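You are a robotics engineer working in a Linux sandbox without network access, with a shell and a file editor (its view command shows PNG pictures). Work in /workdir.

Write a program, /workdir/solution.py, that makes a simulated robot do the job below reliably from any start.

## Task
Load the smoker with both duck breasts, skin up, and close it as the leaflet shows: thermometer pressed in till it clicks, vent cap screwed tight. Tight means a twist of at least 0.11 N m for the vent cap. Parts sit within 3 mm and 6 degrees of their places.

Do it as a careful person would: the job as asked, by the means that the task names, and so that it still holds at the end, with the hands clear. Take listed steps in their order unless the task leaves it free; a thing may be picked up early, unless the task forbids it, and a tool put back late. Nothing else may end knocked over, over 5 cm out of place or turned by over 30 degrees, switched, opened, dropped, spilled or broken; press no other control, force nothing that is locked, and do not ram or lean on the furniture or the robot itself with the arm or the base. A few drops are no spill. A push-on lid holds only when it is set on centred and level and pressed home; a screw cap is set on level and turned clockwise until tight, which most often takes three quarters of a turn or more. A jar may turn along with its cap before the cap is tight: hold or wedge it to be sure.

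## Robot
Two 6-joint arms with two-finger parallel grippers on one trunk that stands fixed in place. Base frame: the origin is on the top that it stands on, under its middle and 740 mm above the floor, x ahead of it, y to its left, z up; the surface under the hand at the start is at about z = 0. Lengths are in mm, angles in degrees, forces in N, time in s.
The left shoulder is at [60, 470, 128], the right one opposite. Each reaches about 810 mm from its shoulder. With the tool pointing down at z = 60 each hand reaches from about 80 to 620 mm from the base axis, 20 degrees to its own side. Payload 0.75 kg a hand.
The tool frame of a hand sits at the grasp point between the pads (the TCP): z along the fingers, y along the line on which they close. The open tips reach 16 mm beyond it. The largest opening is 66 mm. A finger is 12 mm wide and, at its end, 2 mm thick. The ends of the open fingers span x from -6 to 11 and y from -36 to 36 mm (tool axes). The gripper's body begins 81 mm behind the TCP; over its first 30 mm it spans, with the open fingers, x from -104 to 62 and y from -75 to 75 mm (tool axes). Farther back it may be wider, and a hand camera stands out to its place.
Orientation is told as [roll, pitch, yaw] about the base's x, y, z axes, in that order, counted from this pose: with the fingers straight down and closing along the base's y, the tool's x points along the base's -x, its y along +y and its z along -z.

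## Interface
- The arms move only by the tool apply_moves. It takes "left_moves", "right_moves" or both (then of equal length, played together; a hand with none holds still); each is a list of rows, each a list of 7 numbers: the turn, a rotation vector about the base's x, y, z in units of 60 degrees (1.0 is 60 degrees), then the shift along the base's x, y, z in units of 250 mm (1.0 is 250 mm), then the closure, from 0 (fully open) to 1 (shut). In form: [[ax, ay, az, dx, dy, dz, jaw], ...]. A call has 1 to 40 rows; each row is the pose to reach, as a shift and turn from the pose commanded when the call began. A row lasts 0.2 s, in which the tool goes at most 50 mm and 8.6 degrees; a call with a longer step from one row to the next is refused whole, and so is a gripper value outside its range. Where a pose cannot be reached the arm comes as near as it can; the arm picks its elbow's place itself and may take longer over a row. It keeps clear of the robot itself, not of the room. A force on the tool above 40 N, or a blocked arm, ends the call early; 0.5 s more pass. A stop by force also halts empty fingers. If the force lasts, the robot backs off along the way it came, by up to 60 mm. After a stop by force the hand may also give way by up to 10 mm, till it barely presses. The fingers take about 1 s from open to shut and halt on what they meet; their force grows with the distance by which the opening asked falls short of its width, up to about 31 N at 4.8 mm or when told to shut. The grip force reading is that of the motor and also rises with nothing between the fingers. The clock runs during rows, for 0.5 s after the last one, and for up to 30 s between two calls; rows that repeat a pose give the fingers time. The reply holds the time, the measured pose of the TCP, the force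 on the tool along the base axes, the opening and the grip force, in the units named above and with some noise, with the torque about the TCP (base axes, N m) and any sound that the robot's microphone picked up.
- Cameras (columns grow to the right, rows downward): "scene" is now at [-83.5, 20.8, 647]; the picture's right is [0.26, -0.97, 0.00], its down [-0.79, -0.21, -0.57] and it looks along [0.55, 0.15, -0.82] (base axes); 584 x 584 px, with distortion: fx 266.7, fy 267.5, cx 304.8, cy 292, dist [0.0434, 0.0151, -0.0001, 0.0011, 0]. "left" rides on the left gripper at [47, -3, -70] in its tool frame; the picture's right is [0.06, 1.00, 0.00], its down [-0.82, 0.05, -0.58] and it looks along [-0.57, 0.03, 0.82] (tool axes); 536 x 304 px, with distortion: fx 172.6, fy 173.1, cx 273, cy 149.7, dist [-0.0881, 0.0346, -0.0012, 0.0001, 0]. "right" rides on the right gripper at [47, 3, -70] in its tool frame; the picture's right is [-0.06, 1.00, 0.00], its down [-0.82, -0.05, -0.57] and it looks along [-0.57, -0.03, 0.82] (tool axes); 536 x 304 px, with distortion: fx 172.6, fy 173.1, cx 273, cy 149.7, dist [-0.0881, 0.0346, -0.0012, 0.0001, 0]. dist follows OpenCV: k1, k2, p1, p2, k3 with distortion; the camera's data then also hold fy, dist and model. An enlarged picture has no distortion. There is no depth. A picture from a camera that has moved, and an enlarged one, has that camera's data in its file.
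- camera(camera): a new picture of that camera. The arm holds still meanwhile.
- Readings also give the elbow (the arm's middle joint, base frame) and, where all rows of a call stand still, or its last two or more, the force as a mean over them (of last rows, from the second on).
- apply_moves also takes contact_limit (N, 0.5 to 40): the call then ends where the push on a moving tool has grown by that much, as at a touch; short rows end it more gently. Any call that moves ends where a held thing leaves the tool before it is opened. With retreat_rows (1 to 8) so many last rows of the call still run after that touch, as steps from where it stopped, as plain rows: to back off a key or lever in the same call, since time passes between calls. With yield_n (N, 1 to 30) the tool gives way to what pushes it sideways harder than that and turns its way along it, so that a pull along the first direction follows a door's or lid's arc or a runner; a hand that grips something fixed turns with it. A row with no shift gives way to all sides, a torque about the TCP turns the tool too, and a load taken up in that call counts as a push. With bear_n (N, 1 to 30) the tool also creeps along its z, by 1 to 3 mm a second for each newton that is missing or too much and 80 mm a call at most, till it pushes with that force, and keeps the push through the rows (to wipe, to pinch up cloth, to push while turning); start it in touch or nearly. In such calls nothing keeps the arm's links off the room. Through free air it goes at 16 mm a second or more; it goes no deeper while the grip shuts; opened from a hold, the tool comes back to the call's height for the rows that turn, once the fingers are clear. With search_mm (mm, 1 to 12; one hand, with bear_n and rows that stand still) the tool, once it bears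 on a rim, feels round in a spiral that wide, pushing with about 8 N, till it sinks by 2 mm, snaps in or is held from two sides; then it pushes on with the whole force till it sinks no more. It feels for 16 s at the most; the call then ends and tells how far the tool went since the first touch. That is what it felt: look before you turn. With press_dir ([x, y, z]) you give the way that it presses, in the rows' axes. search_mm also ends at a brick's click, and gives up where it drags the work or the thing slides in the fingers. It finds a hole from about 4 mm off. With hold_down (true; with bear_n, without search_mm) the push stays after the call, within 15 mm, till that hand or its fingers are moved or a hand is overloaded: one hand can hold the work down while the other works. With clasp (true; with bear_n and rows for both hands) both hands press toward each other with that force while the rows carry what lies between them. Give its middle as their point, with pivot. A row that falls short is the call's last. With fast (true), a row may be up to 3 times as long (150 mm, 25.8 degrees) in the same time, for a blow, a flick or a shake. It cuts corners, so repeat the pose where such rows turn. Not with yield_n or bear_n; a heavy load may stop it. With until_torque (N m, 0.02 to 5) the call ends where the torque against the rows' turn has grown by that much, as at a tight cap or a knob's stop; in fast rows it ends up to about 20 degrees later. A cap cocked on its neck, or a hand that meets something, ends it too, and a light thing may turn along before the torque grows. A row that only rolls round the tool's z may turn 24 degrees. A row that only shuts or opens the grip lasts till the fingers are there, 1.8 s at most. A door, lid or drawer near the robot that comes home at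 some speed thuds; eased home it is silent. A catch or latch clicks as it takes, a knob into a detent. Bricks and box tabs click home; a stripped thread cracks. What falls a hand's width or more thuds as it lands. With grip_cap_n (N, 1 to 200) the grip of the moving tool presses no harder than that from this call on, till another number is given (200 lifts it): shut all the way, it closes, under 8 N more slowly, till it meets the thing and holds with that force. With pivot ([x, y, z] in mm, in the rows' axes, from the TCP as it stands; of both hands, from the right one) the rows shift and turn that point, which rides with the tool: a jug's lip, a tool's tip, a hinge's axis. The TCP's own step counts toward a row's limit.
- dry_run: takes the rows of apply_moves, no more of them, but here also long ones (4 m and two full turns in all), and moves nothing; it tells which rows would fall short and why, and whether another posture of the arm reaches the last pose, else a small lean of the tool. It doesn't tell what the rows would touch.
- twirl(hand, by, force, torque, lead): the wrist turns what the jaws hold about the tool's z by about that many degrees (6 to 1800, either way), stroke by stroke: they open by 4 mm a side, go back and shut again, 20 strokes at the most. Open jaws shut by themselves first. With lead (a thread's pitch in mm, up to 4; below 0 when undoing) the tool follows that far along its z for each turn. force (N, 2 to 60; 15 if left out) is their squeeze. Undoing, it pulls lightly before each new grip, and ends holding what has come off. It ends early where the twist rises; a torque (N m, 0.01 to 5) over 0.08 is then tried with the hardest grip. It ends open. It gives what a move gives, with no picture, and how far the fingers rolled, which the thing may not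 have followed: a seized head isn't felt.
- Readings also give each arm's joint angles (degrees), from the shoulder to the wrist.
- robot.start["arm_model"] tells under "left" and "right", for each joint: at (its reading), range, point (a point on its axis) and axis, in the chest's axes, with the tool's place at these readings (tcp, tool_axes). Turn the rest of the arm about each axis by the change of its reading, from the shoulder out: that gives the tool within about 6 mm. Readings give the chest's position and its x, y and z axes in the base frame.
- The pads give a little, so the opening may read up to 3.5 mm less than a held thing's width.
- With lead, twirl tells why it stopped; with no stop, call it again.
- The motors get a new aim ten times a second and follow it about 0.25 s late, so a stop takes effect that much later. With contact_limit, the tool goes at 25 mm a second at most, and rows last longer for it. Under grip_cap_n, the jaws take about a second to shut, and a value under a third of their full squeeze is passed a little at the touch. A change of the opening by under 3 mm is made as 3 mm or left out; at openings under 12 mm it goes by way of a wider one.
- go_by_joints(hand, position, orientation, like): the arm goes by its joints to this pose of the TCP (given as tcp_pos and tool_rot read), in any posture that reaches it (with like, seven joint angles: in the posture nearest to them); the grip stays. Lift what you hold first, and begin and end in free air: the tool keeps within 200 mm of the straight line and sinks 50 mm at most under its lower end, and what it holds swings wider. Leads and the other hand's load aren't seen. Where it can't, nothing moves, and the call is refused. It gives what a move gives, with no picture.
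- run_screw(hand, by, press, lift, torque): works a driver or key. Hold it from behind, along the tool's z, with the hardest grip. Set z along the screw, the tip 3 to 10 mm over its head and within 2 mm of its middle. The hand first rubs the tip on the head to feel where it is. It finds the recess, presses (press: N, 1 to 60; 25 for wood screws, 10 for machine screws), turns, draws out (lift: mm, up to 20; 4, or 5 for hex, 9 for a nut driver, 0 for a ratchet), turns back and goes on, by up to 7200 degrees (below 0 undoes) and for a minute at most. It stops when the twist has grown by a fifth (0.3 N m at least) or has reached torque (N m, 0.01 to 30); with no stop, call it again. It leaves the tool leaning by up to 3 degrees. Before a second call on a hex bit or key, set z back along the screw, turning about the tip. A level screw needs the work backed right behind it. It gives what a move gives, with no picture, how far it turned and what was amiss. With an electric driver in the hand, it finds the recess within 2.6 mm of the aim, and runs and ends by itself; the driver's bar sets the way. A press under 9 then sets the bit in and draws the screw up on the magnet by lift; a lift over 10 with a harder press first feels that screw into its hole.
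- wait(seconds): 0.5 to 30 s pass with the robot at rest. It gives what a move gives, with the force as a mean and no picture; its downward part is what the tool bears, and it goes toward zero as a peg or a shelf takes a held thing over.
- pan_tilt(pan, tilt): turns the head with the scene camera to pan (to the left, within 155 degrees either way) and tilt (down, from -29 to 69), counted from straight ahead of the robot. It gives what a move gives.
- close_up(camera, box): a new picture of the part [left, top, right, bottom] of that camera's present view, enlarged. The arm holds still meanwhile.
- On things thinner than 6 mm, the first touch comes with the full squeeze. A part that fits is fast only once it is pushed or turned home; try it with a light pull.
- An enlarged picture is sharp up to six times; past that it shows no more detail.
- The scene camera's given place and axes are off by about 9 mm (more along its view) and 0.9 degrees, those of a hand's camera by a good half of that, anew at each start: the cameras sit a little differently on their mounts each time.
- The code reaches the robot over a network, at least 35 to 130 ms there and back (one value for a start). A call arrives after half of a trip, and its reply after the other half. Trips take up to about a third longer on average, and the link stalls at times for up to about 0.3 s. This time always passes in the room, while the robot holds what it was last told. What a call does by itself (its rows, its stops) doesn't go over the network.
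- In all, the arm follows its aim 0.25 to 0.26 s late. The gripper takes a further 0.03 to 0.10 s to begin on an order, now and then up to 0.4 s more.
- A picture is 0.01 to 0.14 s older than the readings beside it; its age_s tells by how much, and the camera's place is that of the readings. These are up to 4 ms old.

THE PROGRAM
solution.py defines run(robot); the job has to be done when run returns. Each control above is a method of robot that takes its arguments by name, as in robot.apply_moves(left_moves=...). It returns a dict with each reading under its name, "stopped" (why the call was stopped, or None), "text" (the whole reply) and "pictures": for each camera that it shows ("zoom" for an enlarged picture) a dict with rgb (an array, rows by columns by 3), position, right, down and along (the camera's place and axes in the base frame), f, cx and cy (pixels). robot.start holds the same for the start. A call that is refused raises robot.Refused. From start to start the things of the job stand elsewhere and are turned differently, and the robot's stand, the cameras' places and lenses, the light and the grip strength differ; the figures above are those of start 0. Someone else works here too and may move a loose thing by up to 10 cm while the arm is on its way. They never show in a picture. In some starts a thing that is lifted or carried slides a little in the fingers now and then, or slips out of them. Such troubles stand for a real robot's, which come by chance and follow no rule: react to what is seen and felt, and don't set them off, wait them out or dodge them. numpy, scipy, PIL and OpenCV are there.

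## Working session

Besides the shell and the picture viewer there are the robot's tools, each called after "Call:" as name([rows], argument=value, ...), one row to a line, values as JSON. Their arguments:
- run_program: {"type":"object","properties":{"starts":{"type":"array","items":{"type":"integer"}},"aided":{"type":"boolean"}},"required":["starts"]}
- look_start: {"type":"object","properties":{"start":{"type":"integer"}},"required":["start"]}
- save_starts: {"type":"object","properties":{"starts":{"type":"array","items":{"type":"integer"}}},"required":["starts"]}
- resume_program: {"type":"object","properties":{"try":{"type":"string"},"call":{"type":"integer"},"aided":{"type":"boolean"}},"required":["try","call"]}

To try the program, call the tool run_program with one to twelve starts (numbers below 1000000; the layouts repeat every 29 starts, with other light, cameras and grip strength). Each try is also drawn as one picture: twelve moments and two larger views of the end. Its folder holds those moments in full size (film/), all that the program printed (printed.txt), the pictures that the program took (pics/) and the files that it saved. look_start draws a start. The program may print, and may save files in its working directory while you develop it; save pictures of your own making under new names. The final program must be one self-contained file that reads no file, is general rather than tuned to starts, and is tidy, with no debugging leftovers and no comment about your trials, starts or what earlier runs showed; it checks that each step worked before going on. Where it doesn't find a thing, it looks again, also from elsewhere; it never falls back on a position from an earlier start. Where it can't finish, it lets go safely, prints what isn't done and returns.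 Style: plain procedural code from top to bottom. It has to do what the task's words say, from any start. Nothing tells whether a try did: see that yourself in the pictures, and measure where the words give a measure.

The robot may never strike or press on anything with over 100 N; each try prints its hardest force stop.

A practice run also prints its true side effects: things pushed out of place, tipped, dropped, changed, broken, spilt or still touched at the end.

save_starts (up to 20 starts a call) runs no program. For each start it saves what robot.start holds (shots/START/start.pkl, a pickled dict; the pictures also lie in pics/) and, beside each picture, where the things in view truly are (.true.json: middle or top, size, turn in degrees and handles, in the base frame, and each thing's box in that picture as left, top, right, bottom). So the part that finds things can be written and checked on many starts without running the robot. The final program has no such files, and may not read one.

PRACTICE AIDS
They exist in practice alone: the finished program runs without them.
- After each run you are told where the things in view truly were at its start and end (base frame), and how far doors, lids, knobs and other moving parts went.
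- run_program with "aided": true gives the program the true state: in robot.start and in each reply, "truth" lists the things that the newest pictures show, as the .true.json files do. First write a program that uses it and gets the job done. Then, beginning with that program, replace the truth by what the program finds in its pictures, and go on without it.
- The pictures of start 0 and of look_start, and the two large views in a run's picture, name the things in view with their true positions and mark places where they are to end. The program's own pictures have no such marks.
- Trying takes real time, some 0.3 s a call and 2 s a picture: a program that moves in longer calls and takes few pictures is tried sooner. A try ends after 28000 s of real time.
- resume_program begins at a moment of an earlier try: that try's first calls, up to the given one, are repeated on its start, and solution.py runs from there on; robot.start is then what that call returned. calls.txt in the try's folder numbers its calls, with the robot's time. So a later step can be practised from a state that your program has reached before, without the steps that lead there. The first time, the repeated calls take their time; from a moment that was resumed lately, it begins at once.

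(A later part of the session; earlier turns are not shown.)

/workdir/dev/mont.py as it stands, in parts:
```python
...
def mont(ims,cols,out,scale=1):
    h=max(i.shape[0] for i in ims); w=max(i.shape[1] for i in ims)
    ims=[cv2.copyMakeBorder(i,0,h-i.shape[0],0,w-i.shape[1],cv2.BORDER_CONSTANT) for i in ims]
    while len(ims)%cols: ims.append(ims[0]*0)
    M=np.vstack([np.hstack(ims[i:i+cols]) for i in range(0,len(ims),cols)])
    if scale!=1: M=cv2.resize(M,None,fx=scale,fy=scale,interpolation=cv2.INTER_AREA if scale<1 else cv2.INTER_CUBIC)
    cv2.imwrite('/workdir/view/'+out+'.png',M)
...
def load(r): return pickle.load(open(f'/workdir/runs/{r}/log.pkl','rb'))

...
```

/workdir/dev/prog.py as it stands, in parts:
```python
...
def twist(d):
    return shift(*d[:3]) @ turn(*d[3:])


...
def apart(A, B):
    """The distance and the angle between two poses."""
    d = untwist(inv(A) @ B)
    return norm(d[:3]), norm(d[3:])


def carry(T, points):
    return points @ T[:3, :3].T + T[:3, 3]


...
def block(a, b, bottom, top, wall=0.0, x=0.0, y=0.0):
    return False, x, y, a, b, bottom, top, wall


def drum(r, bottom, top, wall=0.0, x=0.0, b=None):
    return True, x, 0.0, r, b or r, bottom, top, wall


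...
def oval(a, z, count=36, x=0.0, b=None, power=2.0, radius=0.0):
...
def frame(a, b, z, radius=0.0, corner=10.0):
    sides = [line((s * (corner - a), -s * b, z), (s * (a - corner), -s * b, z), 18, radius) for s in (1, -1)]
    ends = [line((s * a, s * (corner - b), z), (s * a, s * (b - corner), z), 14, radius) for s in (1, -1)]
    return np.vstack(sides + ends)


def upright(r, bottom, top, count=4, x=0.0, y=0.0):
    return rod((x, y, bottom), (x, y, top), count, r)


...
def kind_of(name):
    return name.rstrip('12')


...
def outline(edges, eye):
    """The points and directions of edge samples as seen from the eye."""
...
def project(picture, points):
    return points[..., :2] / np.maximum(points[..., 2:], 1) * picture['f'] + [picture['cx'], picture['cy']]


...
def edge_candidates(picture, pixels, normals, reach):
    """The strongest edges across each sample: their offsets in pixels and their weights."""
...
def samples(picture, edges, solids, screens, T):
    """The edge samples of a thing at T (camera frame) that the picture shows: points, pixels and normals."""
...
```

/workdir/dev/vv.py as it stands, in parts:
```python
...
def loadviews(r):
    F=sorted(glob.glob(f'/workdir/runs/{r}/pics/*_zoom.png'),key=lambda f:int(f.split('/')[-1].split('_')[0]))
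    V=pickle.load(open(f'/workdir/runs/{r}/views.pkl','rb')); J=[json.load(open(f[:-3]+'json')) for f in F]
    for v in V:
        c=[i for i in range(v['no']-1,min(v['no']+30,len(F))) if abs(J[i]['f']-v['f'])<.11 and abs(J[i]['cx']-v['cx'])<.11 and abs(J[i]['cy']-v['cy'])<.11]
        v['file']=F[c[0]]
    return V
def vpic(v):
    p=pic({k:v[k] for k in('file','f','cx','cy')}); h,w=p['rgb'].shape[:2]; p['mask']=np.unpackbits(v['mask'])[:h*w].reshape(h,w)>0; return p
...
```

```bash
cd /workdir/dev; cat off.py vv.py ov.py t_ekf.py t_plan.py mont.py build.sh
```

```text
# offline helpers
import os; os.environ['OMP_NUM_THREADS']=os.environ['OPENBLAS_NUM_THREADS']='1'
import sys,pickle,time,types,glob,json
import numpy as np, cv2
import prog as P
from prog import *
from mont import mont,lab,load,load2,pic
np.set_printoptions(precision=1,suppress=True,linewidth=200)
NAMES={'smoker pan':'pan','steel cup':'cup','oak chip puck':'puck','drip tray':'tray','wire rack':'rack','duck breast':'duck','smoker lid':'lid','dial thermometer':'thermometer','vent cap':'cap'}
def truepose(t,az=None):
    R=turn(z=t['yaw'])
    if t['tilt']>170: R=R@turn(x=180)
    return shift(*t['centre'])@R@shift(z=-t['size'][2]/2)
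def truths(tr):
    out={}
    for t in tr:
        n=NAMES.get(t['name'])
        if n=='duck': n='duck2' if 'duck1' in out else 'duck1'
        if n: out[n]=t
    return out
def overlay(p,kind,T,screens=(),im=None,col=(0,0,255),sc=1,g=.7,edges=None):
    if im is None: im=cv2.resize((255*(p['rgb'][:,:,::-1]/255.)**g).astype(np.uint8),None,fx=sc,fy=sc,interpolation=cv2.INTER_CUBIC)
    _,px,_=samples(p,P.EDGES[kind] if edges is None else edges,P.SOLIDS.get(kind,()),screens,T)
    for u in px: cv2.circle(im,tuple(np.round(((u+.5)*sc-.5)*8).astype(int)),8,col,-1,cv2.LINE_AA,3)
    return im
def fake(run):
    s=int(run.split('start')[1]); 
    st=pickle.load(open(f'/workdir/shots/{s%29}/start.pkl','rb'))
    for c in('scene','left','right'):
        j=json.load(open(f'/workdir/runs/{run}/pics/000_{c}.json')); st['pictures'][c].update({k:j[k] for k in('f','cx','cy') if k in j})
    begin(types.SimpleNamespace(start=st)); return st
def enter(p):
    state['reply']=p['r']
    for h in HANDS: note_joints(h,joints(h,read_pose(p['r'],h)))
    if p['cam']=='scene': state['head']=camera_pose(p)
    else: note_joints(p['cam'],joints(p['cam'],camera_pose(p)@inv(state['mount'][p['cam']])))
def plot(panels,out='a',W=1200,H=170,grid=0.5):
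    ims=[]
    for series in panels:
        im=np.full((H,W,3),255,np.uint8); al=np.concatenate([np.ravel(s) for s in series]); lo,hi=np.nanmin(al),np.nanmax(al); lo-=.05*(hi-lo)+1e-6; hi+=.05*(hi-lo)
        Y=lambda v:int(H-(v-lo)/(hi-lo)*H)
        for g in np.arange(np.ceil(lo/grid)*grid,hi,grid): cv2.line(im,(0,Y(g)),(W,Y(g)),(220,220,220)); cv2.putText(im,f'{g:.1f}',(0,Y(g)),0,.35,(0,0,0))
        for s,c in zip(series,[(0,0,0),(0,0,255),(255,0,0),(0,160,0),(200,0,200),(0,150,200)]):
            pts=np.array([(30+(W-40)*i//max(len(s)-1,1),Y(v)) for i,v in enumerate(s)]); cv2.polylines(im,[pts],False,c,1,cv2.LINE_AA)
            for q in pts: cv2.circle(im,tuple(q),2,c,-1)
        im[-1]=0; ims.append(im)
    cv2.imwrite(f'/workdir/view/{out}.png',np.vstack(ims))
from off import *
def loadviews(r):
    F=sorted(glob.glob(f'/workdir/runs/{r}/pics/*_zoom.png'),key=lambda f:int(f.split('/')[-1].split('_')[0]))
    V=pickle.load(open(f'/workdir/runs/{r}/views.pkl','rb')); J=[json.load(open(f[:-3]+'json')) for f in F]
    for v in V:
        c=[i for i in range(v['no']-1,min(v['no']+30,len(F))) if abs(J[i]['f']-v['f'])<.11 and abs(J[i]['cx']-v['cx'])<.11 and abs(J[i]['cy']-v['cy'])<.11]
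        v['file']=F[c[0]]
    return V
def vpic(v):
    p=pic({k:v[k] for k in('file','f','cx','cy')}); h,w=p['rgb'].shape[:2]; p['mask']=np.unpackbits(v['mask'])[:h*w].reshape(h,w)>0; return p
if __name__=='__main__':
    V=loadviews(sys.argv[1]); ims=[]
    for a in sys.argv[2].split(','):
        vs=[v for v in V if v['no']==int(a)]; p=vpic(vs[0]); im=None
        for v,c in zip(vs,[(0,0,255),(0,255,0)]): im=overlay(p,kind_of(v['name']),v['T'],v['sc'],im=im,col=c,sc=float(sys.argv[3]))
        ims.append(im[int(len(im)*.15):int(len(im)*.85)] if vs[0]['cam']=='scene' else im)
    mont(ims,1,'a')
from off import *
r=sys.argv[1]; ims=[]
F=sorted(glob.glob(f'/workdir/runs/{r}/pics/*_zoom.png'),key=lambda f:int(f.split('/')[-1].split('_')[0]))
for a in sys.argv[2].split(','):
    if a[0]=='r': im=cv2.imread(F[int(a[1:])-1]); im=(255*(im/255.)**.7).astype(np.uint8)
    else: im=cv2.imread(f'/workdir/runs/{r}/ov/{int(a):03d}.jpg')
    ims.append(im)
mont(ims,int(sys.argv[3]) if len(sys.argv)>3 else 3,'a',float(sys.argv[4]) if len(sys.argv)>4 else 1)
from off import *
runs=sorted(r.split('/')[-1] for r in glob.glob('../runs/008_*'))
rng=np.random.default_rng(0); ims={}; Q={}; allv=[]
for run in runs:
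    L=load2(run); fake(run); t0=time.time(); out=[]
    for h,o in(('left',0),('right',4)):
        V=[(pic(p),finger_edges(p['r'][h+'_width'])) for p in L[o:o+4]]; enter(L[o]); q=measure_fingers(h,V); out.append(f"{h[0]} {q:.2f}")
    for n,t in truths(L[8]['truth']).items():
        set_part(n,shift(*rng.normal(0,3,2))@truepose(t),[6,6,.3,.15,.15,3] if n=='pan' else [6,6,3,3+t['tilt']%180,3+t['tilt']%180,4])
    for p in [p for p in L[9:] if p["tag"]!="tile"]:
        if p['tag']=='scenepan': n='pan'
        else:
            n=NAMES.get(p['tag']) or NAMES[p['tag'][:-1]]
            if p['tag'] in NAMES and n in('cup','puck','cap','duck','thermometer'): continue
        p=pic(p); enter(p)
        if n=='duck': n=min(('duck1','duck2'),key=lambda k:norm(where(k)[:2,3]-where('right')[:2,3]) if k in state['poses'] else 1e9)
        if n not in state['poses']: continue
        ts=[t for t in p['truth'] if NAMES.get(t['name'])==kind_of(n)]
        if not ts: continue
        t=min(ts,key=lambda t:norm(np.array(t['centre'][:2])-where(n)[:2,3]))
        if 20<t['tilt']<170 or norm(truepose(t)[:2,3]-where(n)[:2,3])>20: continue
        q=measure(p,p['cam'],n,0.0); e=carry(where(n),np.array([0,0,t['size'][2]/2]))-t['centre']
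        Q.setdefault(kind_of(n),[]).append([q,*e,min(tilt_of(where(n)),180-tilt_of(where(n)))-min(t['tilt'],180-t['tilt'])])
        T=inv(where(p['cam']+' camera'))@where(n); sc=screens_for(n,p['cam']+' camera')
        im=overlay(p,kind_of(n),T,sc); cv2.putText(im,f"{run[-2:]} {q:.2f} {e}",(4,16),0,.5,(0,255,255),1); ims.setdefault(kind_of(n),[]).append((q,im))
        p.pop('gradients',None); allv.append(dict(run=run,kind=kind_of(n),p={k:p[k] for k in('file','f','cx','cy','mask','cam')},T=T,q=q,sc=sc,t=t,W=where(n),e=e))
    print(run,out,f"{time.time()-t0:.0f}s",state['errors'][SLOT['left camera']][:3],state['errors'][SLOT['scene camera']])
for k,v in Q.items():
    v=np.array(v); print(k,len(v),'q',np.percentile(v[:,0]*100,[0,10,50,90]),'mean',np.median(v[:,1:],0),'p90',np.percentile(abs(v[:,1:]),90,0),'max',abs(v[:,1:]).max(0))
pickle.dump(ims,open('/tmp/ims.pkl','wb')); pickle.dump(allv,open('/tmp/allv.pkl','wb'))
from off import *
def setup(s):
    st=pickle.load(open(f'../shots/{s}/start.pkl','rb')); begin(types.SimpleNamespace(start=st))
    tr=json.load(open(glob.glob(f'../shots/{s}/pics/*scene*.true.json')[0]))['things']
    for n,t in truths(tr).items():
        T=truepose(t)
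        if 30<t['tilt']<170: T=shift(*t['centre'])@turn(z=t['yaw'])@turn(x=t['tilt'])@shift(z=-25)
        set_part(n,T,np.ones(6))
    return tr
if __name__=='__main__':
  for s in range(29):
    tr=setup(s); out=[]; t0=time.time()
    lf=([t for t in tr if 'leaflet' in t['name']]+[dict(centre=[],yaw=0)])[0]
    for n in PARTS[1:]:
        base=where(SEATS[kind_of(n)][0]); S=[base@x for x in seats(n)]
        ex=[0]*len(S)
        if n=='lid': ex=[min(strain(h,T@shift(VENT,0,45)@turn(z=a)@DOWN) for h in HANDS for a in(0,90,-90)) for T in S]
        w=best_ways(n,HANDS,grasps(kind_of(n)),list(zip(S,ex)))
        if w: c,h,g,k=w[0]; out.append(f"{n[:3]} {h[0]}{tilt_of(g@DOWN):.0f}")
        else: k=int(np.argmin(ex)); out.append(f"{n[:3]} ---")
        set_part(n,S[k],np.ones(6)); state['fitted'].add(n)
    print(s,*out,f'{time.time()-t0:.0f}s',lf['centre'][:2],lf['yaw'],sep=' | ')
import numpy as np, cv2, pickle
def mont(ims,cols,out,scale=1):
    h=max(i.shape[0] for i in ims); w=max(i.shape[1] for i in ims)
    ims=[cv2.copyMakeBorder(i,0,h-i.shape[0],0,w-i.shape[1],cv2.BORDER_CONSTANT) for i in ims]
    while len(ims)%cols: ims.append(ims[0]*0)
    M=np.vstack([np.hstack(ims[i:i+cols]) for i in range(0,len(ims),cols)])
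    if scale!=1: M=cv2.resize(M,None,fx=scale,fy=scale,interpolation=cv2.INTER_AREA if scale<1 else cv2.INTER_CUBIC)
    cv2.imwrite('/workdir/view/'+out+'.png',M)
def lab(p,t=None,g=1):
    im=p['rgb'][:,:,::-1].copy()
    if g!=1: im=(255*(im/255.)**g).astype(np.uint8)
    cv2.putText(im,str(t if t is not None else p.get('tag','')),(4,16),0,0.5,(0,255,255),1); return im
def load(r): return pickle.load(open(f'/workdir/runs/{r}/log.pkl','rb'))

import glob
def load2(r):
    L=load(r); F=sorted(glob.glob(f'/workdir/runs/{r}/pics/*_zoom.png'),key=lambda f:int(f.split('/')[-1].split('_')[0]))
    assert len(F)==len(L),(len(F),len(L))
    for p,f in zip(L,F): p['file']=f
    return L
def pic(p):
    p=dict(p); p['rgb']=cv2.imread(p['file'])[:,:,::-1].copy(); return p
#!/bin/bash
cd /workdir/dev; cat src/*.py > prog.py
```

View /workdir/runs/012_start24/film.png

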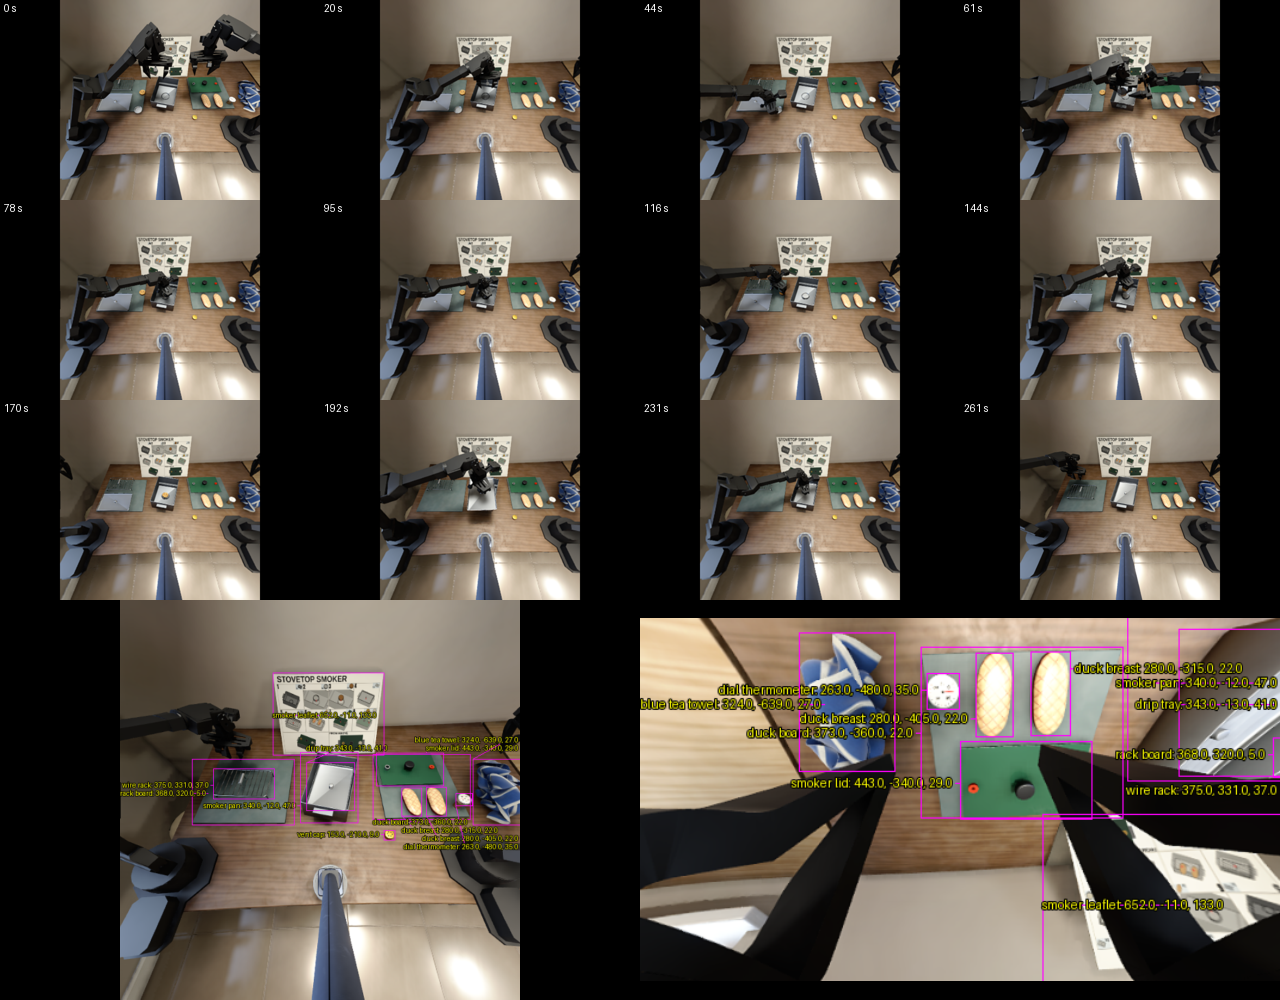

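```bash
cd /workdir; cat runs/012_start24/log.txt | tail -120; ls view
```

```text
[105]   see#26 l pan ok q0.67 n186 m0.7 d -0.6 -0.4 -0.2 -0.1 0.2 -0.0
[105]   see#26 l cup ok q0.68 n107 m1.2 d 1.6 2.7 0.1 0.1 -0.9 -0.0
[105]   off cup 1.3 -0.7 0.4
[110] TRUE cup 0.2 -1.0 4.0 yaw 165 tilt 0
[110] WAY puck left 0.4530924111793394 7.999999999999981
[113]   see#27 l puck ok q0.68 n60 m0.4 d 0.2 1.4 -0.6 0.1 0.3 0.0
[114]   jaw l 66 -> 66.0 F0.1
[117]   see#28 l puck ok q0.74 n59 m0.2 d 0.3 -0.3 0.3 0.0 -0.0 -0.0
[119]   see#29 l puck ok q0.69 n59 m0.4 d 0.1 0.3 -0.2 0.1 -0.1 0.0
[123]   jaw l 0 -> 45.3 F19.1
[124]   see#30 l puck ok q0.64 n50 m0.9 d 0.8 0.8 -0.4 0.4 -1.0 0.0
[124] take ['puck', 'left'] True
[125]   jaw r 66 -> 66.0 F0.2
[129] show puck 0.5554109061133352 [  55.8   -6.3  120.6   92.6   32.1 -109.1]
[135]   see#31 r puck ok q0.61 n39 m0.5 d 0.8 0.4 1.5 0.2 0.1 -0.0
[145]   see#32 l pan ok q0.67 n163 m0.6 d 0.1 -0.3 0.3 -0.2 0.0 -0.0
[145]   see#32 l puck ok q0.68 n48 m0.2 d 0.1 0.1 -0.2 -0.0 -0.2 0.0
[145]   off puck 0.7 92.2 0.8
[150]   see#33 l pan ok q0.58 n127 m0.9 d -1.1 0.3 -0.1 0.1 0.1 -0.1
[150]   see#33 l puck ok q0.69 n46 m0.4 d 0.0 0.1 -0.4 0.1 -0.0 0.0
[150]   off puck 1.3 13.5 0.3
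[157]   see#34 l pan ok q0.55 n128 m0.5 d -0.1 -0.1 0.2 -0.1 -0.0 -0.1
[157]   see#34 l puck ok q0.65 n46 m0.5 d 0.3 -0.0 -0.3 0.0 -0.3 0.0
[157]   off puck 1.1 14.6 0.8
[158]   see#35 l pan ok q0.61 n124 m0.7 d -0.1 -0.3 0.1 -0.0 -0.1 -0.0
[158]   see#35 l puck ok q0.59 n46 m0.5 d -0.2 -0.2 -0.0 -0.1 0.3 -0.0
[158]   off puck 0.2 14.0 0.3
[160]   see#36 l pan ok q0.65 n90 m1.4 d 1.4 -0.0 0.6 -0.1 -0.2 0.1
[160]   see#36 l puck ok q0.75 n33 m0.2 d 0.0 0.0 -0.1 -0.1 0.2 0.0
[160]   off puck 1.6 -1.5 0.3
[160] put ['puck', 'pan'] True
[162]   jaw l 57 -> 57.0 F0.1
[165]   jaw l 66 -> 66.0 F0.1
[165]   see#37 l pan ok q0.63 n189 m0.5 d -0.5 -0.1 -0.4 -0.0 0.1 -0.0
[165]   see#37 l puck ok q0.71 n42 m1.7 d -1.1 3.9 0.1 -0.4 -0.3 -0.0
[165]   off puck 2.4 -2.0 0.6
[170] TRUE cup -0.2 1.0 4.0 yaw 166 tilt 0
[170] TRUE puck -1.2 0.7 9.5 yaw -57 tilt 0
[170] WAY tray left 0.7465433323049679 7.999999999999981
[173]   see#38 l tray ok q0.74 n148 m0.6 d -0.5 0.6 1.5 0.3 -0.0 1.0
[175]   jaw l 42 -> 42.0 F0.2
[180]   see#39 l tray ok q0.67 n122 m0.6 d -0.1 0.4 0.3 0.2 0.2 -0.1
[181]   see#40 l tray ok q0.59 n101 m0.6 d -0.1 0.5 0.5 0.1 -0.0 -0.1
[185]   jaw l 0 -> 16.9 F32.8
[186]   see#41 l tray ok q0.56 n76 m1.2 d 0.0 0.0 -1.5 -1.9 0.1 -0.8
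[186] take ['tray', 'left'] True
[187]   jaw r 66 -> 66.0 F0.0
[192] show tray 0.5515715868258088 [  47.4  -16.   130.    88.5   39.8 -108.3]
[197]   see#42 r tray ok q0.66 n161 m1.1 d -1.5 0.6 0.0 1.1 0.5 -0.6
[197] show tray inf [  45.5   -4.5  141.6  126.    60.  -150. ]
[200]   see#46 r tray ok q0.70 n62 m0.7 d -0.5 0.4 -0.8 0.7 -0.0 -0.3
[210]   see#50 l pan FAIL q0.00 n0 m0.0 d 0.0 0.0 0.0 0.0 0.0 0.0
[210]   see#50 l tray ok q0.52 n74 m1.2 d -0.0 -1.1 0.7 -0.3 -0.1 0.8
[210]   see#51 s pan ok q0.69 n136 m1.6 d 0.3 -0.2 0.0 -0.2 0.2 0.0
[210]   see#51 s tray ok q0.77 n155 m2.5 d 0.2 1.3 2.6 -0.2 -0.4 0.5
[210]   off tray 0.6 77.5 1.4
[211]   see#52 l pan FAIL q0.00 n0 m0.0 d 0.0 0.0 0.0 0.0 0.0 0.0
[211]   see#52 l tray ok q0.46 n74 m0.7 d 0.3 -0.2 -0.1 -0.0 0.3 -0.2
[211]   see#53 s pan ok q0.66 n141 m1.0 d 0.1 0.0 0.0 -0.2 0.1 0.0
[211]   see#53 s tray ok q0.73 n158 m0.9 d 0.4 -0.1 0.2 -0.1 -0.0 0.2
[211]   off tray 0.6 72.7 0.4
[216]   see#54 l pan FAIL q0.82 n13 m0.9 d 0.6 -0.9 1.4 -0.2 -0.2 0.0
[216]   see#54 l tray ok q0.48 n71 m1.2 d 0.1 -0.2 0.5 0.1 0.3 0.4
[216]   see#55 s pan ok q0.68 n135 m1.0 d 0.2 0.0 -0.0 -0.1 0.1 -0.0
[216]   see#55 s tray ok q0.80 n93 m1.1 d 0.3 -0.8 0.0 -0.2 -0.2 0.2
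[216]   off tray 1.0 5.7 0.7
[217]   see#56 l pan FAIL q0.88 n10 m0.9 d -0.0 -0.5 0.9 -0.1 -0.1 -0.0
[217]   see#56 l tray ok q0.47 n71 m1.6 d -0.1 -0.4 -0.0 -0.2 0.5 0.5
[217]   see#57 s pan ok q0.71 n136 m0.9 d 0.1 0.0 -0.1 -0.1 0.1 0.0
[217]   see#57 s tray ok q0.78 n96 m1.3 d 0.8 0.5 0.5 -0.1 -0.2 0.2
[217]   off tray 1.8 5.9 1.2
[220]   see#58 l pan FAIL q0.88 n12 m1.2 d 0.3 -0.9 1.3 -0.2 -0.1 0.0
[220]   see#58 l tray ok q0.50 n73 m0.9 d -0.0 -0.1 0.2 -0.0 0.7 0.4
[220]   see#59 s pan ok q0.69 n135 m0.7 d 0.1 0.0 -0.1 -0.1 0.0 0.0
[220]   see#59 s tray ok q0.84 n97 m1.5 d 0.9 -0.0 -0.3 -0.2 -0.3 0.4
[220]   off tray 1.4 5.8 0.5
[226]   see#60 l pan FAIL q0.88 n10 m0.9 d 0.3 -0.6 1.0 -0.2 -0.1 0.0
[226]   see#60 l tray ok q0.49 n75 m0.4 d -0.1 -0.0 0.2 -0.1 -0.1 0.1
[226]   see#61 s pan ok q0.68 n135 m0.7 d 0.1 0.0 -0.1 -0.1 0.1 0.0
[226]   see#61 s tray ok q0.84 n98 m1.1 d 0.8 -0.3 0.2 -0.3 -0.2 -0.1
[226]   off tray 0.9 6.0 0.7
[228]   see#62 l pan FAIL q0.88 n11 m1.0 d -0.1 -0.6 0.9 -0.2 -0.0 0.0
[228]   see#62 l tray ok q0.49 n75 m0.8 d -0.1 -0.2 0.0 -0.2 0.4 0.3
[228]   see#63 s pan ok q0.69 n135 m0.6 d 0.1 0.0 -0.1 -0.1 0.0 0.0
[228]   see#63 s tray ok q0.84 n97 m1.2 d 0.7 -0.1 0.4 -0.3 -0.2 0.1
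[228]   off tray 1.0 6.2 0.8
[232]   see#64 l pan FAIL q0.88 n12 m1.1 d 0.2 -0.8 1.0 -0.2 -0.1 0.0
[232]   see#64 l tray ok q0.52 n77 m0.9 d -0.0 0.1 0.2 0.0 0.5 0.4
[232]   see#65 s pan ok q0.68 n134 m0.5 d 0.1 0.0 -0.1 -0.1 0.0 0.0
[232]   see#65 s tray ok q0.86 n98 m0.6 d 0.4 -0.1 0.0 -0.1 -0.2 0.1
[232]   off tray 0.6 6.3 0.5
[233]   see#66 l pan FAIL q0.87 n11 m1.3 d 0.0 -0.8 1.1 -0.2 -0.1 0.0
[233]   see#66 l tray ok q0.49 n77 m0.9 d -0.0 -0.2 0.1 -0.2 0.1 0.2
[233]   see#67 s pan ok q0.68 n134 m0.5 d 0.1 0.0 -0.1 -0.1 0.0 0.0
[233]   see#67 s tray ok q0.83 n99 m1.0 d 0.6 -0.4 0.0 -0.2 -0.2 0.0
[233]   off tray 0.6 6.4 0.7
[241]   see#68 l pan FAIL q0.88 n12 m1.1 d 0.2 -0.8 1.1 -0.2 -0.1 0.0
[241]   see#68 l tray ok q0.52 n77 m0.9 d -0.1 -0.1 -0.0 -0.0 0.7 0.3
[241]   see#69 s pan ok q0.69 n133 m0.6 d 0.1 0.0 -0.0 -0.1 0.0 0.0
[241]   see#69 s tray ok q0.84 n99 m0.8 d 0.3 -0.3 -0.1 -0.1 -0.2 0.2
[241]   off tray 0.2 6.4 0.4
[242]   see#70 l pan FAIL q0.88 n12 m1.0 d -0.1 -0.6 0.8 -0.2 -0.0 0.0
[242]   see#70 l tray ok q0.51 n78 m0.8 d -0.0 -0.1 0.1 -0.3 0.2 0.1
[242]   see#71 s pan ok q0.68 n133 m0.4 d 0.1 0.0 -0.1 -0.0 0.0 0.0
[242]   see#71 s tray ok q0.83 n100 m0.8 d 0.5 0.0 0.2 -0.2 -0.2 -0.0
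[242]   off tray 0.3 6.4 0.5
[242] put ['tray', 'pan'] False
[244]   jaw l 28 -> 26.6 F0.1
[247]   jaw l 66 -> 66.0 F0.1
[247]   see#72 l pan ok q0.62 n44 m0.8 d -0.3 -1.0 1.0 -0.2 -0.0 -0.0
[247]   see#72 l tray ok q0.68 n133 m2.4 d -4.9 -1.8 -1.4 -0.8 -0.0 0.3
[247]   off tray 2.7 5.4 0.6
[252] TRUE cup -0.2 1.0 4.0 yaw 166 tilt 0
[252] TRUE puck -1.2 0.7 9.5 yaw -57 tilt 0
[252] TRUE tray 3.1 -0.3 30.5 yaw 180 tilt 0
[252] WAY rack left 1.0330559419359606 12.780766203268831
[255]   see#73 l rack FAIL q0.25 n207 m2.5 d 7.7 2.9 3.8 -0.9 2.4 1.5
[256]   jaw l 35 -> 35.0 F0.0
[261]   see#74 l rack FAIL q0.25 n148 m1.4 d 0.4 5.8 2.8 0.4 -0.7 -0.3
[261] take ['rack', 'left'] False
a.png
all0.png
all1.png
all2.png
all3.png
b.png
```

```bash
cd /workdir/dev; python - <<'E'
import json,glob
tr=json.load(open(glob.glob('../shots/24/pics/*scene*.true.json')[0]))['things']
for t in tr: print({k:v for k,v in t.items() if k!='box'})
E
cat m_parts.py | head -70; python ov.py 012_start24 r43,r44,r45,r46,r47,r48,r49,r50 2 1
```

```text
{'name': 'smoker pan', 'centre': [340.0, -12.0, 47.0], 'size': [284.0, 165.0, 94.0], 'yaw': -13.0, 'tilt': 0, 'foot_top_z': [0.0, 94.0]}
{'name': 'steel cup', 'centre': [216.0, 187.0, 17.0], 'size': [56.0, 56.0, 16.0], 'yaw': 140.0, 'tilt': 0, 'foot_top_z': [9.0, 25.0]}
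{'name': 'oak chip puck', 'centre': [370.0, 174.0, 19.0], 'size': [47.0, 47.0, 19.0], 'yaw': -56.0, 'tilt': 0, 'foot_top_z': [9.0, 28.0]}
{'name': 'drip tray', 'centre': [291.0, 367.0, 20.0], 'size': [226.0, 151.0, 21.0], 'yaw': -92.0, 'tilt': 0, 'foot_top_z': [9.0, 30.0]}
{'name': 'wire rack', 'centre': [456.0, 362.0, 37.0], 'size': [203.0, 130.0, 56.0], 'yaw': -92.0, 'tilt': 0, 'foot_top_z': [9.0, 65.0]}
{'name': 'duck breast', 'centre': [280.0, -315.0, 22.0], 'size': [55.0, 122.0, 26.0], 'yaw': -85.0, 'tilt': 0, 'foot_top_z': [9.0, 35.0]}
{'name': 'duck breast', 'centre': [280.0, -405.0, 22.0], 'size': [55.0, 122.0, 26.0], 'yaw': -93.0, 'tilt': 0, 'foot_top_z': [9.0, 35.0]}
{'name': 'smoker lid', 'centre': [443.0, -340.0, 29.0], 'size': [240.0, 165.0, 39.0], 'yaw': -90.0, 'tilt': 0, 'foot_top_z': [9.0, 48.0]}
{'name': 'dial thermometer', 'centre': [263.0, -480.0, 35.0], 'size': [44.0, 44.0, 50.0], 'yaw': -90.0, 'tilt': 0, 'foot_top_z': [10.0, 60.0]}
{'name': 'vent cap', 'centre': [153.0, -210.0, 9.0], 'size': [32.0, 32.0, 17.0], 'yaw': -41.0, 'tilt': 0, 'foot_top_z': [0.0, 17.0]}
{'name': 'duck board', 'centre': [373.0, -360.0, 22.0], 'size': [300.0, 310.0, 43.0], 'yaw': -90.0, 'tilt': 0, 'foot_top_z': [0.0, 43.0]}
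{'name': 'rack board', 'centre': [368.0, 320.0, 5.0], 'size': [330.0, 310.0, 9.0], 'yaw': -92.0, 'tilt': 0, 'foot_top_z': [0.0, 9.0]}
{'name': 'smoker leaflet', 'centre': [652.0, -11.0, 133.0], 'size': [420.0, 193.0, 265.0], 'yaw': -90.0, 'tilt': 0, 'foot_top_z': [0.0, 265.0]}
# measure part dimensions from several hand-camera views tied together by the arm readings
from fit0 import *
from mont import *
import sys
np.set_printoptions(precision=2,suppress=True,linewidth=180)
def rd(r,h): return pose(Rot.from_euler('xyz',r[h+'_tool_rot'],degrees=True).as_matrix()@R0,r[h+'_tcp_pos'])
def near(e,eye,c=(0,0),m=0.15):
    n=e[:,:2]-c; d=eye[:2]-e[:,:2]; return (n*d).sum(1)>m*np.linalg.norm(n,axis=1)*np.linalg.norm(d,axis=1)
def sil(r,z0,z1,eye,c=(0,0),n=5):
    d=eye[:2]-c; D=max(np.linalg.norm(d),r+1e-3); a=np.arctan2(d[1],d[0]); b=np.arccos(r/D)
    return np.vstack([seg((c[0]+r*np.cos(t),c[1]+r*np.sin(t),z0),(c[0]+r*np.cos(t),c[1]+r*np.sin(t),z1),abs(z1-z0)/(n+.5)) for t in(a-b,a+b)])
def sg(a,b,n): return seg(a,b,np.linalg.norm(np.subtract(a,b))/(n+.5))
def wire(a,b,r,eye,n):
    e=sg(a,b,n); u=np.cross(e[:,3:],eye-e[:,:3]); u/=np.linalg.norm(u,axis=1)[:,None]; return np.vstack([e+np.c_[s*r*u,0*u] for s in(-1,1)])
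def pack(*a): return np.vstack([e for e,v in a]),np.concatenate([np.ones(len(e),bool)&v for e,v in a])
def cup(G,eye):
    f=circ(G['rf'],G['zf']); b=circ(28,G['zb'])
    return pack((circ(28,15.7),True),(circ(G['ri'],G['zi']),True),(f,~near(f,eye,m=-.15)),(b,near(b,eye)),(sil(28,1,15,eye),True))
def puck(G,eye):
    t=circ(G['r'],G['h']); b=circ(G['r'],0.); return pack((t,True),(b,near(b,eye)),(sil(G['r'],1,18,eye),True))
def cap(G,eye):
    t=circ(G['r'],G['h']); b=circ(16,0.)
    return pack((t,~near(t,eye)),(b,near(b,eye)),(sil(16,1,14,eye),True),*[(circ(G['rd'],17,G['R']*np.array([np.cos(a),np.sin(a)]),8),True) for a in np.radians(np.arange(6)*60+30)])
def rect(a,b,z,m=10,n=14): return np.vstack([e for s in(-1,1) for e in(sg((-a+m,s*b,z),(a-m,s*b,z),n),sg((s*a,-b+m,z),(s*a,b-m,z),n))])
def rnear(e,eye):
    n=np.abs(e[:,[4,3]])*np.sign(e[:,:2]); return (n*(eye[:2]-e[:,:2])).sum(1)>0
def tray(G,eye):
    t=circ(G['kr'],G['kh']); b=circ(G['kr'],G['fz']); o=rect(G['a'],G['b'],G['h']); f=rect(G['a']-G['tf'],G['b']-G['tf'],G['fz']); g=rect(G['a']-G['tb'],G['b']-G['tb'],0)
    return pack((o,True),(rect(G['a']-G['t'],G['b']-G['t'],G['h']),True),(f,~rnear(f,eye)),(g,rnear(g,eye)),(t,~near(t,eye)),(b,near(b,eye)),(sil(G['kr'],3,19,eye),True))
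def rack(G,eye):
    a,b,z=G['a'],G['b'],G['z']; E=[]
    for s in(-1,1):
        E+=[wire((-a+12,s*b,z),(a-12,s*b,z),G['r'],eye,12),wire((s*a,-b+12,z),(s*a,b-12,z),G['r'],eye,10)]
        for t in(-1,1): E+=[wire((s*G['lx'],t*G['ly'],2),(s*G['lx'],t*G['ly'],z-4),2,eye,3)]
    for i in range(10): E+=[wire(((i-4.5)*G['p'],-55,G['zw']),((i-4.5)*G['p'],55,G['zw']),G['rw'],eye,5)]
    E+=[wire((0,-20,G['hz']),(0,20,G['hz']),G['hr'],eye,12)]
    return pack((np.vstack(E),True))
def lid(G,eye):
    k=circ(G['kr'],G['kh']); kb=circ(G['kr'],G['z']); n=(-G['nx'],0); g=(G['gx'],0); nb=circ(G['no'],G['z'],n,16); gb=circ(G['go'],G['z'],g,16); lo=rect(120,82.5,G['zl'])
    return pack((rect(120,82.5,G['z']),True),(lo,rnear(lo,eye)),(k,~near(k,eye)),(kb,near(kb,eye)),(sil(G['kr'],G['z']+2,G['kh']-2,eye),True),(circ(G['no'],G['nz'],n,16),True),(circ(G['ni'],G['nz'],n,16),True),(nb,near(nb,eye,n)),(circ(G['go'],G['gz'],g,16),True),(circ(G['gi'],G['gz'],g,12),True),(gb,near(gb,eye,g)))
def therm(G,eye):
    t=circ(22,49.7); b=circ(22,G['zb']); up=eye[2]>50; dn=eye[2]<G['zb']; c=circ(G['rc'],G['zc'],n=20)
    return pack((t,near(t,eye)|up),(b,near(b,eye)|dn),(circ(G['rf'],G['zf']),up),(circ(1.5,50,n=8),up),(sil(22,G['zb'],49,eye),True),(c,dn),(sil(G['rs'],6,30,eye,n=10),dn),(sg((0,0,0),(G['rs'],0,5),3),False))
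P={'steel cup':(cup,dict(ri=24.5,zi=14.,rf=24.5,zf=3.,zb=0.)),'oak chip puck':(puck,dict(r=23.5,h=18.5)),'vent cap':(cap,dict(r=15.5,h=16.,rd=2.,R=8.)),
'drip tray':(tray,dict(a=113.,b=75.5,h=9.,t=2.,tf=4.,tb=1.,fz=1.5,kr=7.,kh=20.)),'wire rack':(rack,dict(a=99.5,b=63.,z=22.,r=2.,lx=94.,ly=57.,p=18.,zw=22.,rw=1.2,hz=50.,hr=6.)),
'smoker lid':(lid,dict(z=16.,zl=13.,kr=18.,kh=37.,nx=88.,gx=98.,no=10.,ni=6.,nz=27.,go=9.,gi=3.,gz=20.)),'dial thermometer':(therm,dict(zb=39.,rf=20.,zf=50.,rc=9.,zc=34.,rs=2.5))}
name=sys.argv[1]; model,G=P[name]; views=[]
from m_pan3 import fmask
runs=sys.argv[2].split(',')
for run in runs:
    L=load(run) if run[:3]<'008' else load2(run)
    for i,p in enumerate(L):
        if p['tag']==name:
            t=[t for t in p['truth'] if t['name']==name]
            if not t or t[0]['tilt'] not in(0,180): continue
            t=t[0]; T0=pose(Rz(t['yaw'])@Rx(t['tilt']),t['centre'])@pose(p=(0,0,-t['size'][2]/2))
            ps=[L[i+1]] if L[i+1]['tag']==name+'z' else []
            if max(t['size'])>100: ps+=[p]
            if not ps: continue
            ps=[q if 'rgb' in q else pic(q) for q in ps]
            for q in ps: fmask(q)
            views.append(dict(ps=ps,T0=T0,C=orth(campose(p))))
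sc=np.array([7,7,7,2,2,2.])
def vobs(v,x,g):
    T=inv(v['C'])@v['T0']@nudge(x*sc); E,vis=model(g,inv(T)[:3,3]); return [(p,appE(T,E),vis) for p in v['ps']]
def sweep(v):
    best=None
    for dx in(-12,0,12):
        for dy in(-12,0,12):
            x,q,_,n=fit(lambda x:vobs(v,x,G),6,rounds=((1,3),(1,2),(0,1.5)),x=np.array([dx/7,dy/7,0,0,0,0]))
```

View /workdir/view/a.png

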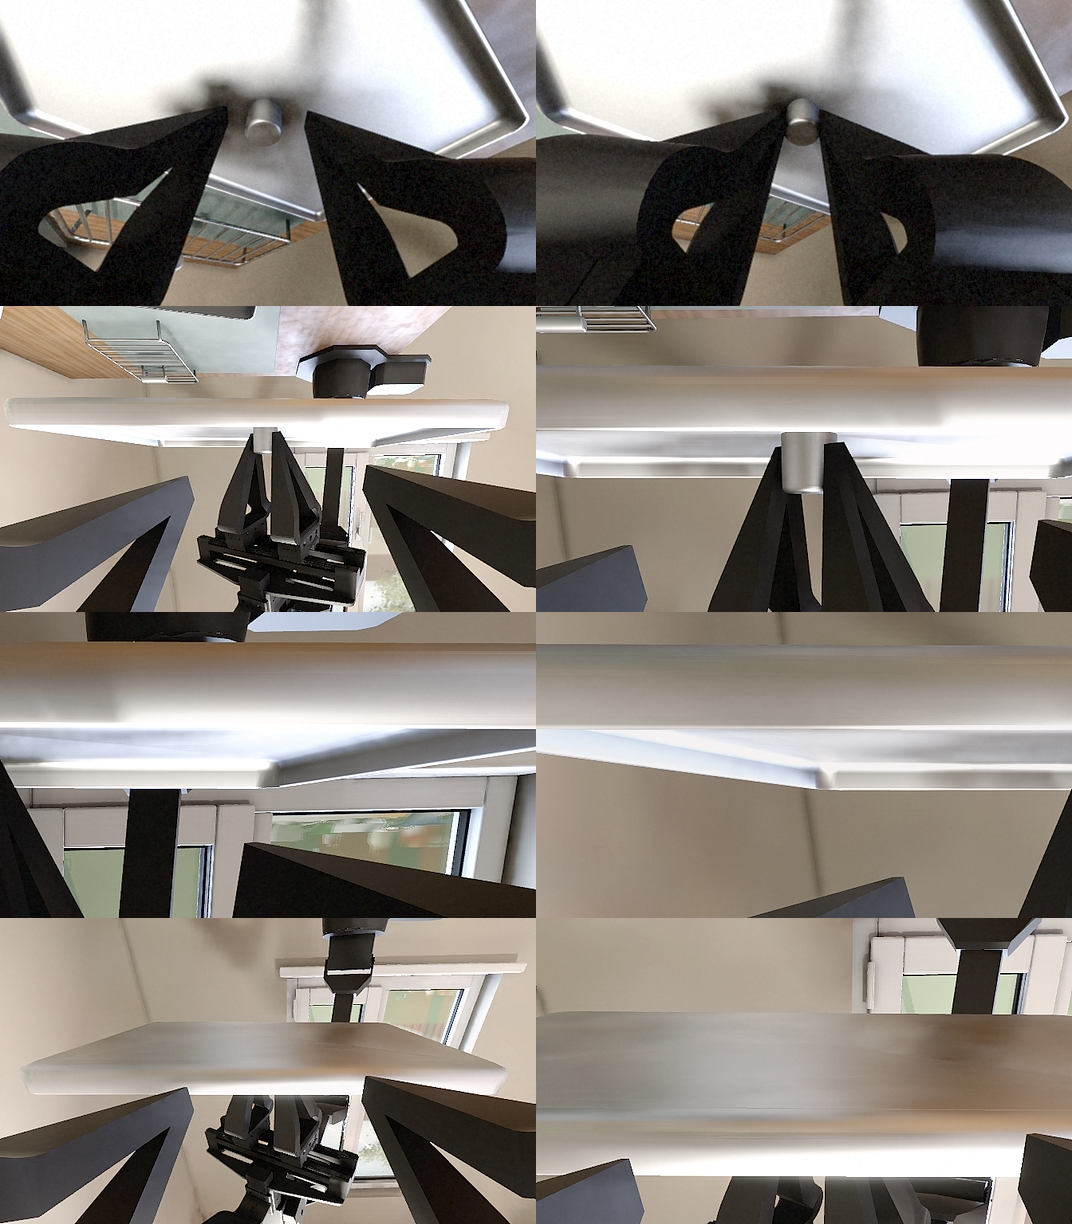

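```bash
cd /workdir/dev; ls /tmp/allv.pkl; cat > dims.py <<'E'
# refine part dimensions over many fitted views
from vv import *
def getviews(kind,runs,survey=True,maxn=60,minq=.4):
    V=[]
    if survey:
        for v in pickle.load(open('/tmp/allv.pkl','rb')):
            if v['kind']==kind and v['q']>minq: V.append(dict(p=pic(v['p']),T=v['T'],sc=v['sc'],cam=v['p']['cam'],id=v['run'][-2:]))
    V=V[::max(1,len(V)*2//maxn)]
    for r in runs:
        W=[v for v in loadviews(r) if kind_of(v['name'])==kind and v['q']>minq]; last=None
        for v in W:
            if last is not None and any(apart(x,v['T'])[0]<6 for x in last): continue
            last=(last or [])+[v['T']]; V.append(dict(p=vpic(v),T=v['T'],sc=v['sc'],cam=v['cam'],id=f"{r[:3]}#{v['no']}"))
    return V
def refine(V,model,G,free,solids,iters=6,blur=1.2,show=True):
    root=np.diag([2,2,2,1,1,1.])
    for it in range(iters):
        E=np.vstack(model(G)); S=solids(G); A=np.eye(len(free))/4; b=np.zeros(len(free)); qs=[]
        gid=np.concatenate([np.full(len(e),i) for i,e in enumerate(model(G))]); stat={}
        for v in V:
            p=v['p']; c,_,sup=fit([(p,E)],v['T'],root,S,v['sc'],rounds=((True,1.6),(False,1.2),(False,.9)) if it in(0,3) else ((False,1.2),(False,.9)))
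            if len(sup)<20: continue
            T=v['T']=v['T']@twist(root@c); eye=inv(T)[:3,3]; qs.append(sup.mean())
            pts,px,nr=samples(p,E,S,v['sc'],T); allp=outline(E,eye)[0]; idx=[int(np.argmin(norm(allp-x,axis=1))) for x in pts]
            Jp=np.array([((project(p,carry(T@twist(d),pts))-px)*nr).sum(1)/.02 for d in np.eye(6)*.02]).T
            Jg=np.array([((project(p,carry(T,outline(np.vstack(model({**G,k:G[k]+.05})),eye)[0][idx]))-px)*nr).sum(1)/.05 for k in free]).T
            off,w=edge_candidates(p,px,nr,6); m=w*np.exp(-.5*(off/(blur*1.3))**2); k=m.argmax(1); r=off[np.arange(len(k)),k]; w=m.max(1)
            for g,x in zip(gid[idx],(w*np.exp(-.5*(r/.9)**2+.5*(r/(blur*1.3))**2))): stat.setdefault(g,[]).append(x)
            J=np.c_[Jp,Jg]; H=(J.T*w)@J/4; g=(J.T*w)@r/4; H[:6,:6]+=np.eye(6)*.01; K=H[6:,:6]@inv(H[:6,:6])
            A+=H[6:,6:]-K@H[:6,6:]; b+=g[6:]-K@g[:6]
        d=np.linalg.solve(A,b)*1.3
        for k,x in zip(free,d): G[k]+=x
        if show and it in(0,iters-1): print(it,f'q {np.mean(qs):.3f}',{k:round(float(G[k]),1) for k in free})
    print('sd',np.sqrt(np.diag(inv(A)))*10); print('support',{int(g):f'{np.mean(x):.2f}/{len(x)}' for g,x in sorted(stat.items())})
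    return G
def draw(V,ids,E,S,sc=2,cols=1,crop=None):
    ims=[]
    for i in ids:
        v=V[i]; p=v['p']; im=cv2.resize((255*(p['rgb'][:,:,::-1]/255.)**.75).astype(np.uint8),None,fx=sc,fy=sc,interpolation=cv2.INTER_CUBIC)
        _,px,_=samples(p,E,S,v['sc'],v['T'])
        for u in px: cv2.circle(im,tuple(np.round(((u+.5)*sc-.5)*8).astype(int)),9,(0,0,255),-1,cv2.LINE_AA,3)
        if v['cam']=='scene': im=im[int(len(im)*.2):int(len(im)*.8)]
        cv2.putText(im,v['id'],(4,16),0,.5,(0,255,255),1); ims.append(im)
    mont(ims,cols,'a')
E
cat > d_tray.py <<'E'
from dims import *
V=getviews('tray',['012_start24']); print(len(V),[(i,v['id']) for i,v in enumerate(V) if '#' in v['id']])
def model(G): return [frame(113,75.3,G['h']),frame(113-G['t'],75.3-G['t'],G['h']),frame(113-G['tf'],75.3-G['tf'],G['fz']),frame(113-G['tb'],75.3-G['tb'],0),oval(G['kr'],G['kh'],20),oval(G['kr'],G['kz'],20),upright(G['kr'],4,19)]
def solids(G): return [block(112.7,75,.3,G['h'],1.2),block(112,74,.3,min(G['fz'],G['kz'])),drum(G['kr'],3,G['kh'])]
G=dict(h=12.5,t=1.6,tf=2.5,fz=3.,tb=.3,kr=8.9,kh=20.8,kz=3.)
G=refine(V,model,G,list(G),solids,8)
ids=[i for i,v in enumerate(V) if v['id'] in('012#38','012#42','012#72')]
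draw(V,ids+[0],np.vstack(model(G)),solids(G),1.6,2)
E
time python d_tray.py
```

```text
/tmp/allv.pkl
32 [(24, '012#38'), (25, '012#39'), (26, '012#40'), (27, '012#42'), (28, '012#46'), (29, '012#51'), (30, '012#55'), (31, '012#72')]Traceback (most recent call last):
  File "/workdir/dev/d_tray.py", line 6, in <module>
    G=refine(V,model,G,list(G),solids,8)
  File "/workdir/dev/dims.py", line 21, in refine
    p=v['p']; c,_,sup=fit([(p,E)],v['T'],root,S,v['sc'],rounds=((True,1.6),(False,1.2),(False,.9)) if it in(0,3) else ((False,1.2),(False,.9)))
                      ~~~^^^^^^^^^^^^^^^^^^^^^^^^^^^^^^^^^^^^^^^^^^^^^^^^^^^^^^^^^^^^^^^^^^^^^^^^^^^^^^^^^^^^^^^^^^^^^^^^^^^^^^^^^^^^^^^^^^^^^^
  File "/workdir/dev/prog.py", line 470, in fit
    trials = [np.zeros(6)] + (guesses(*data, blur, total) if wide else [])
                              ~~~~~~~^^^^^^^^^^^^^^^^^^^^
  File "/workdir/dev/prog.py", line 406, in guesses
    random, rows = state['random'], np.arange(count)
                   ~~~~~^^^^^^^^^^
KeyError: 'random'

real	0m0.544s
user	0m0.431s
sys	0m0.083s
```

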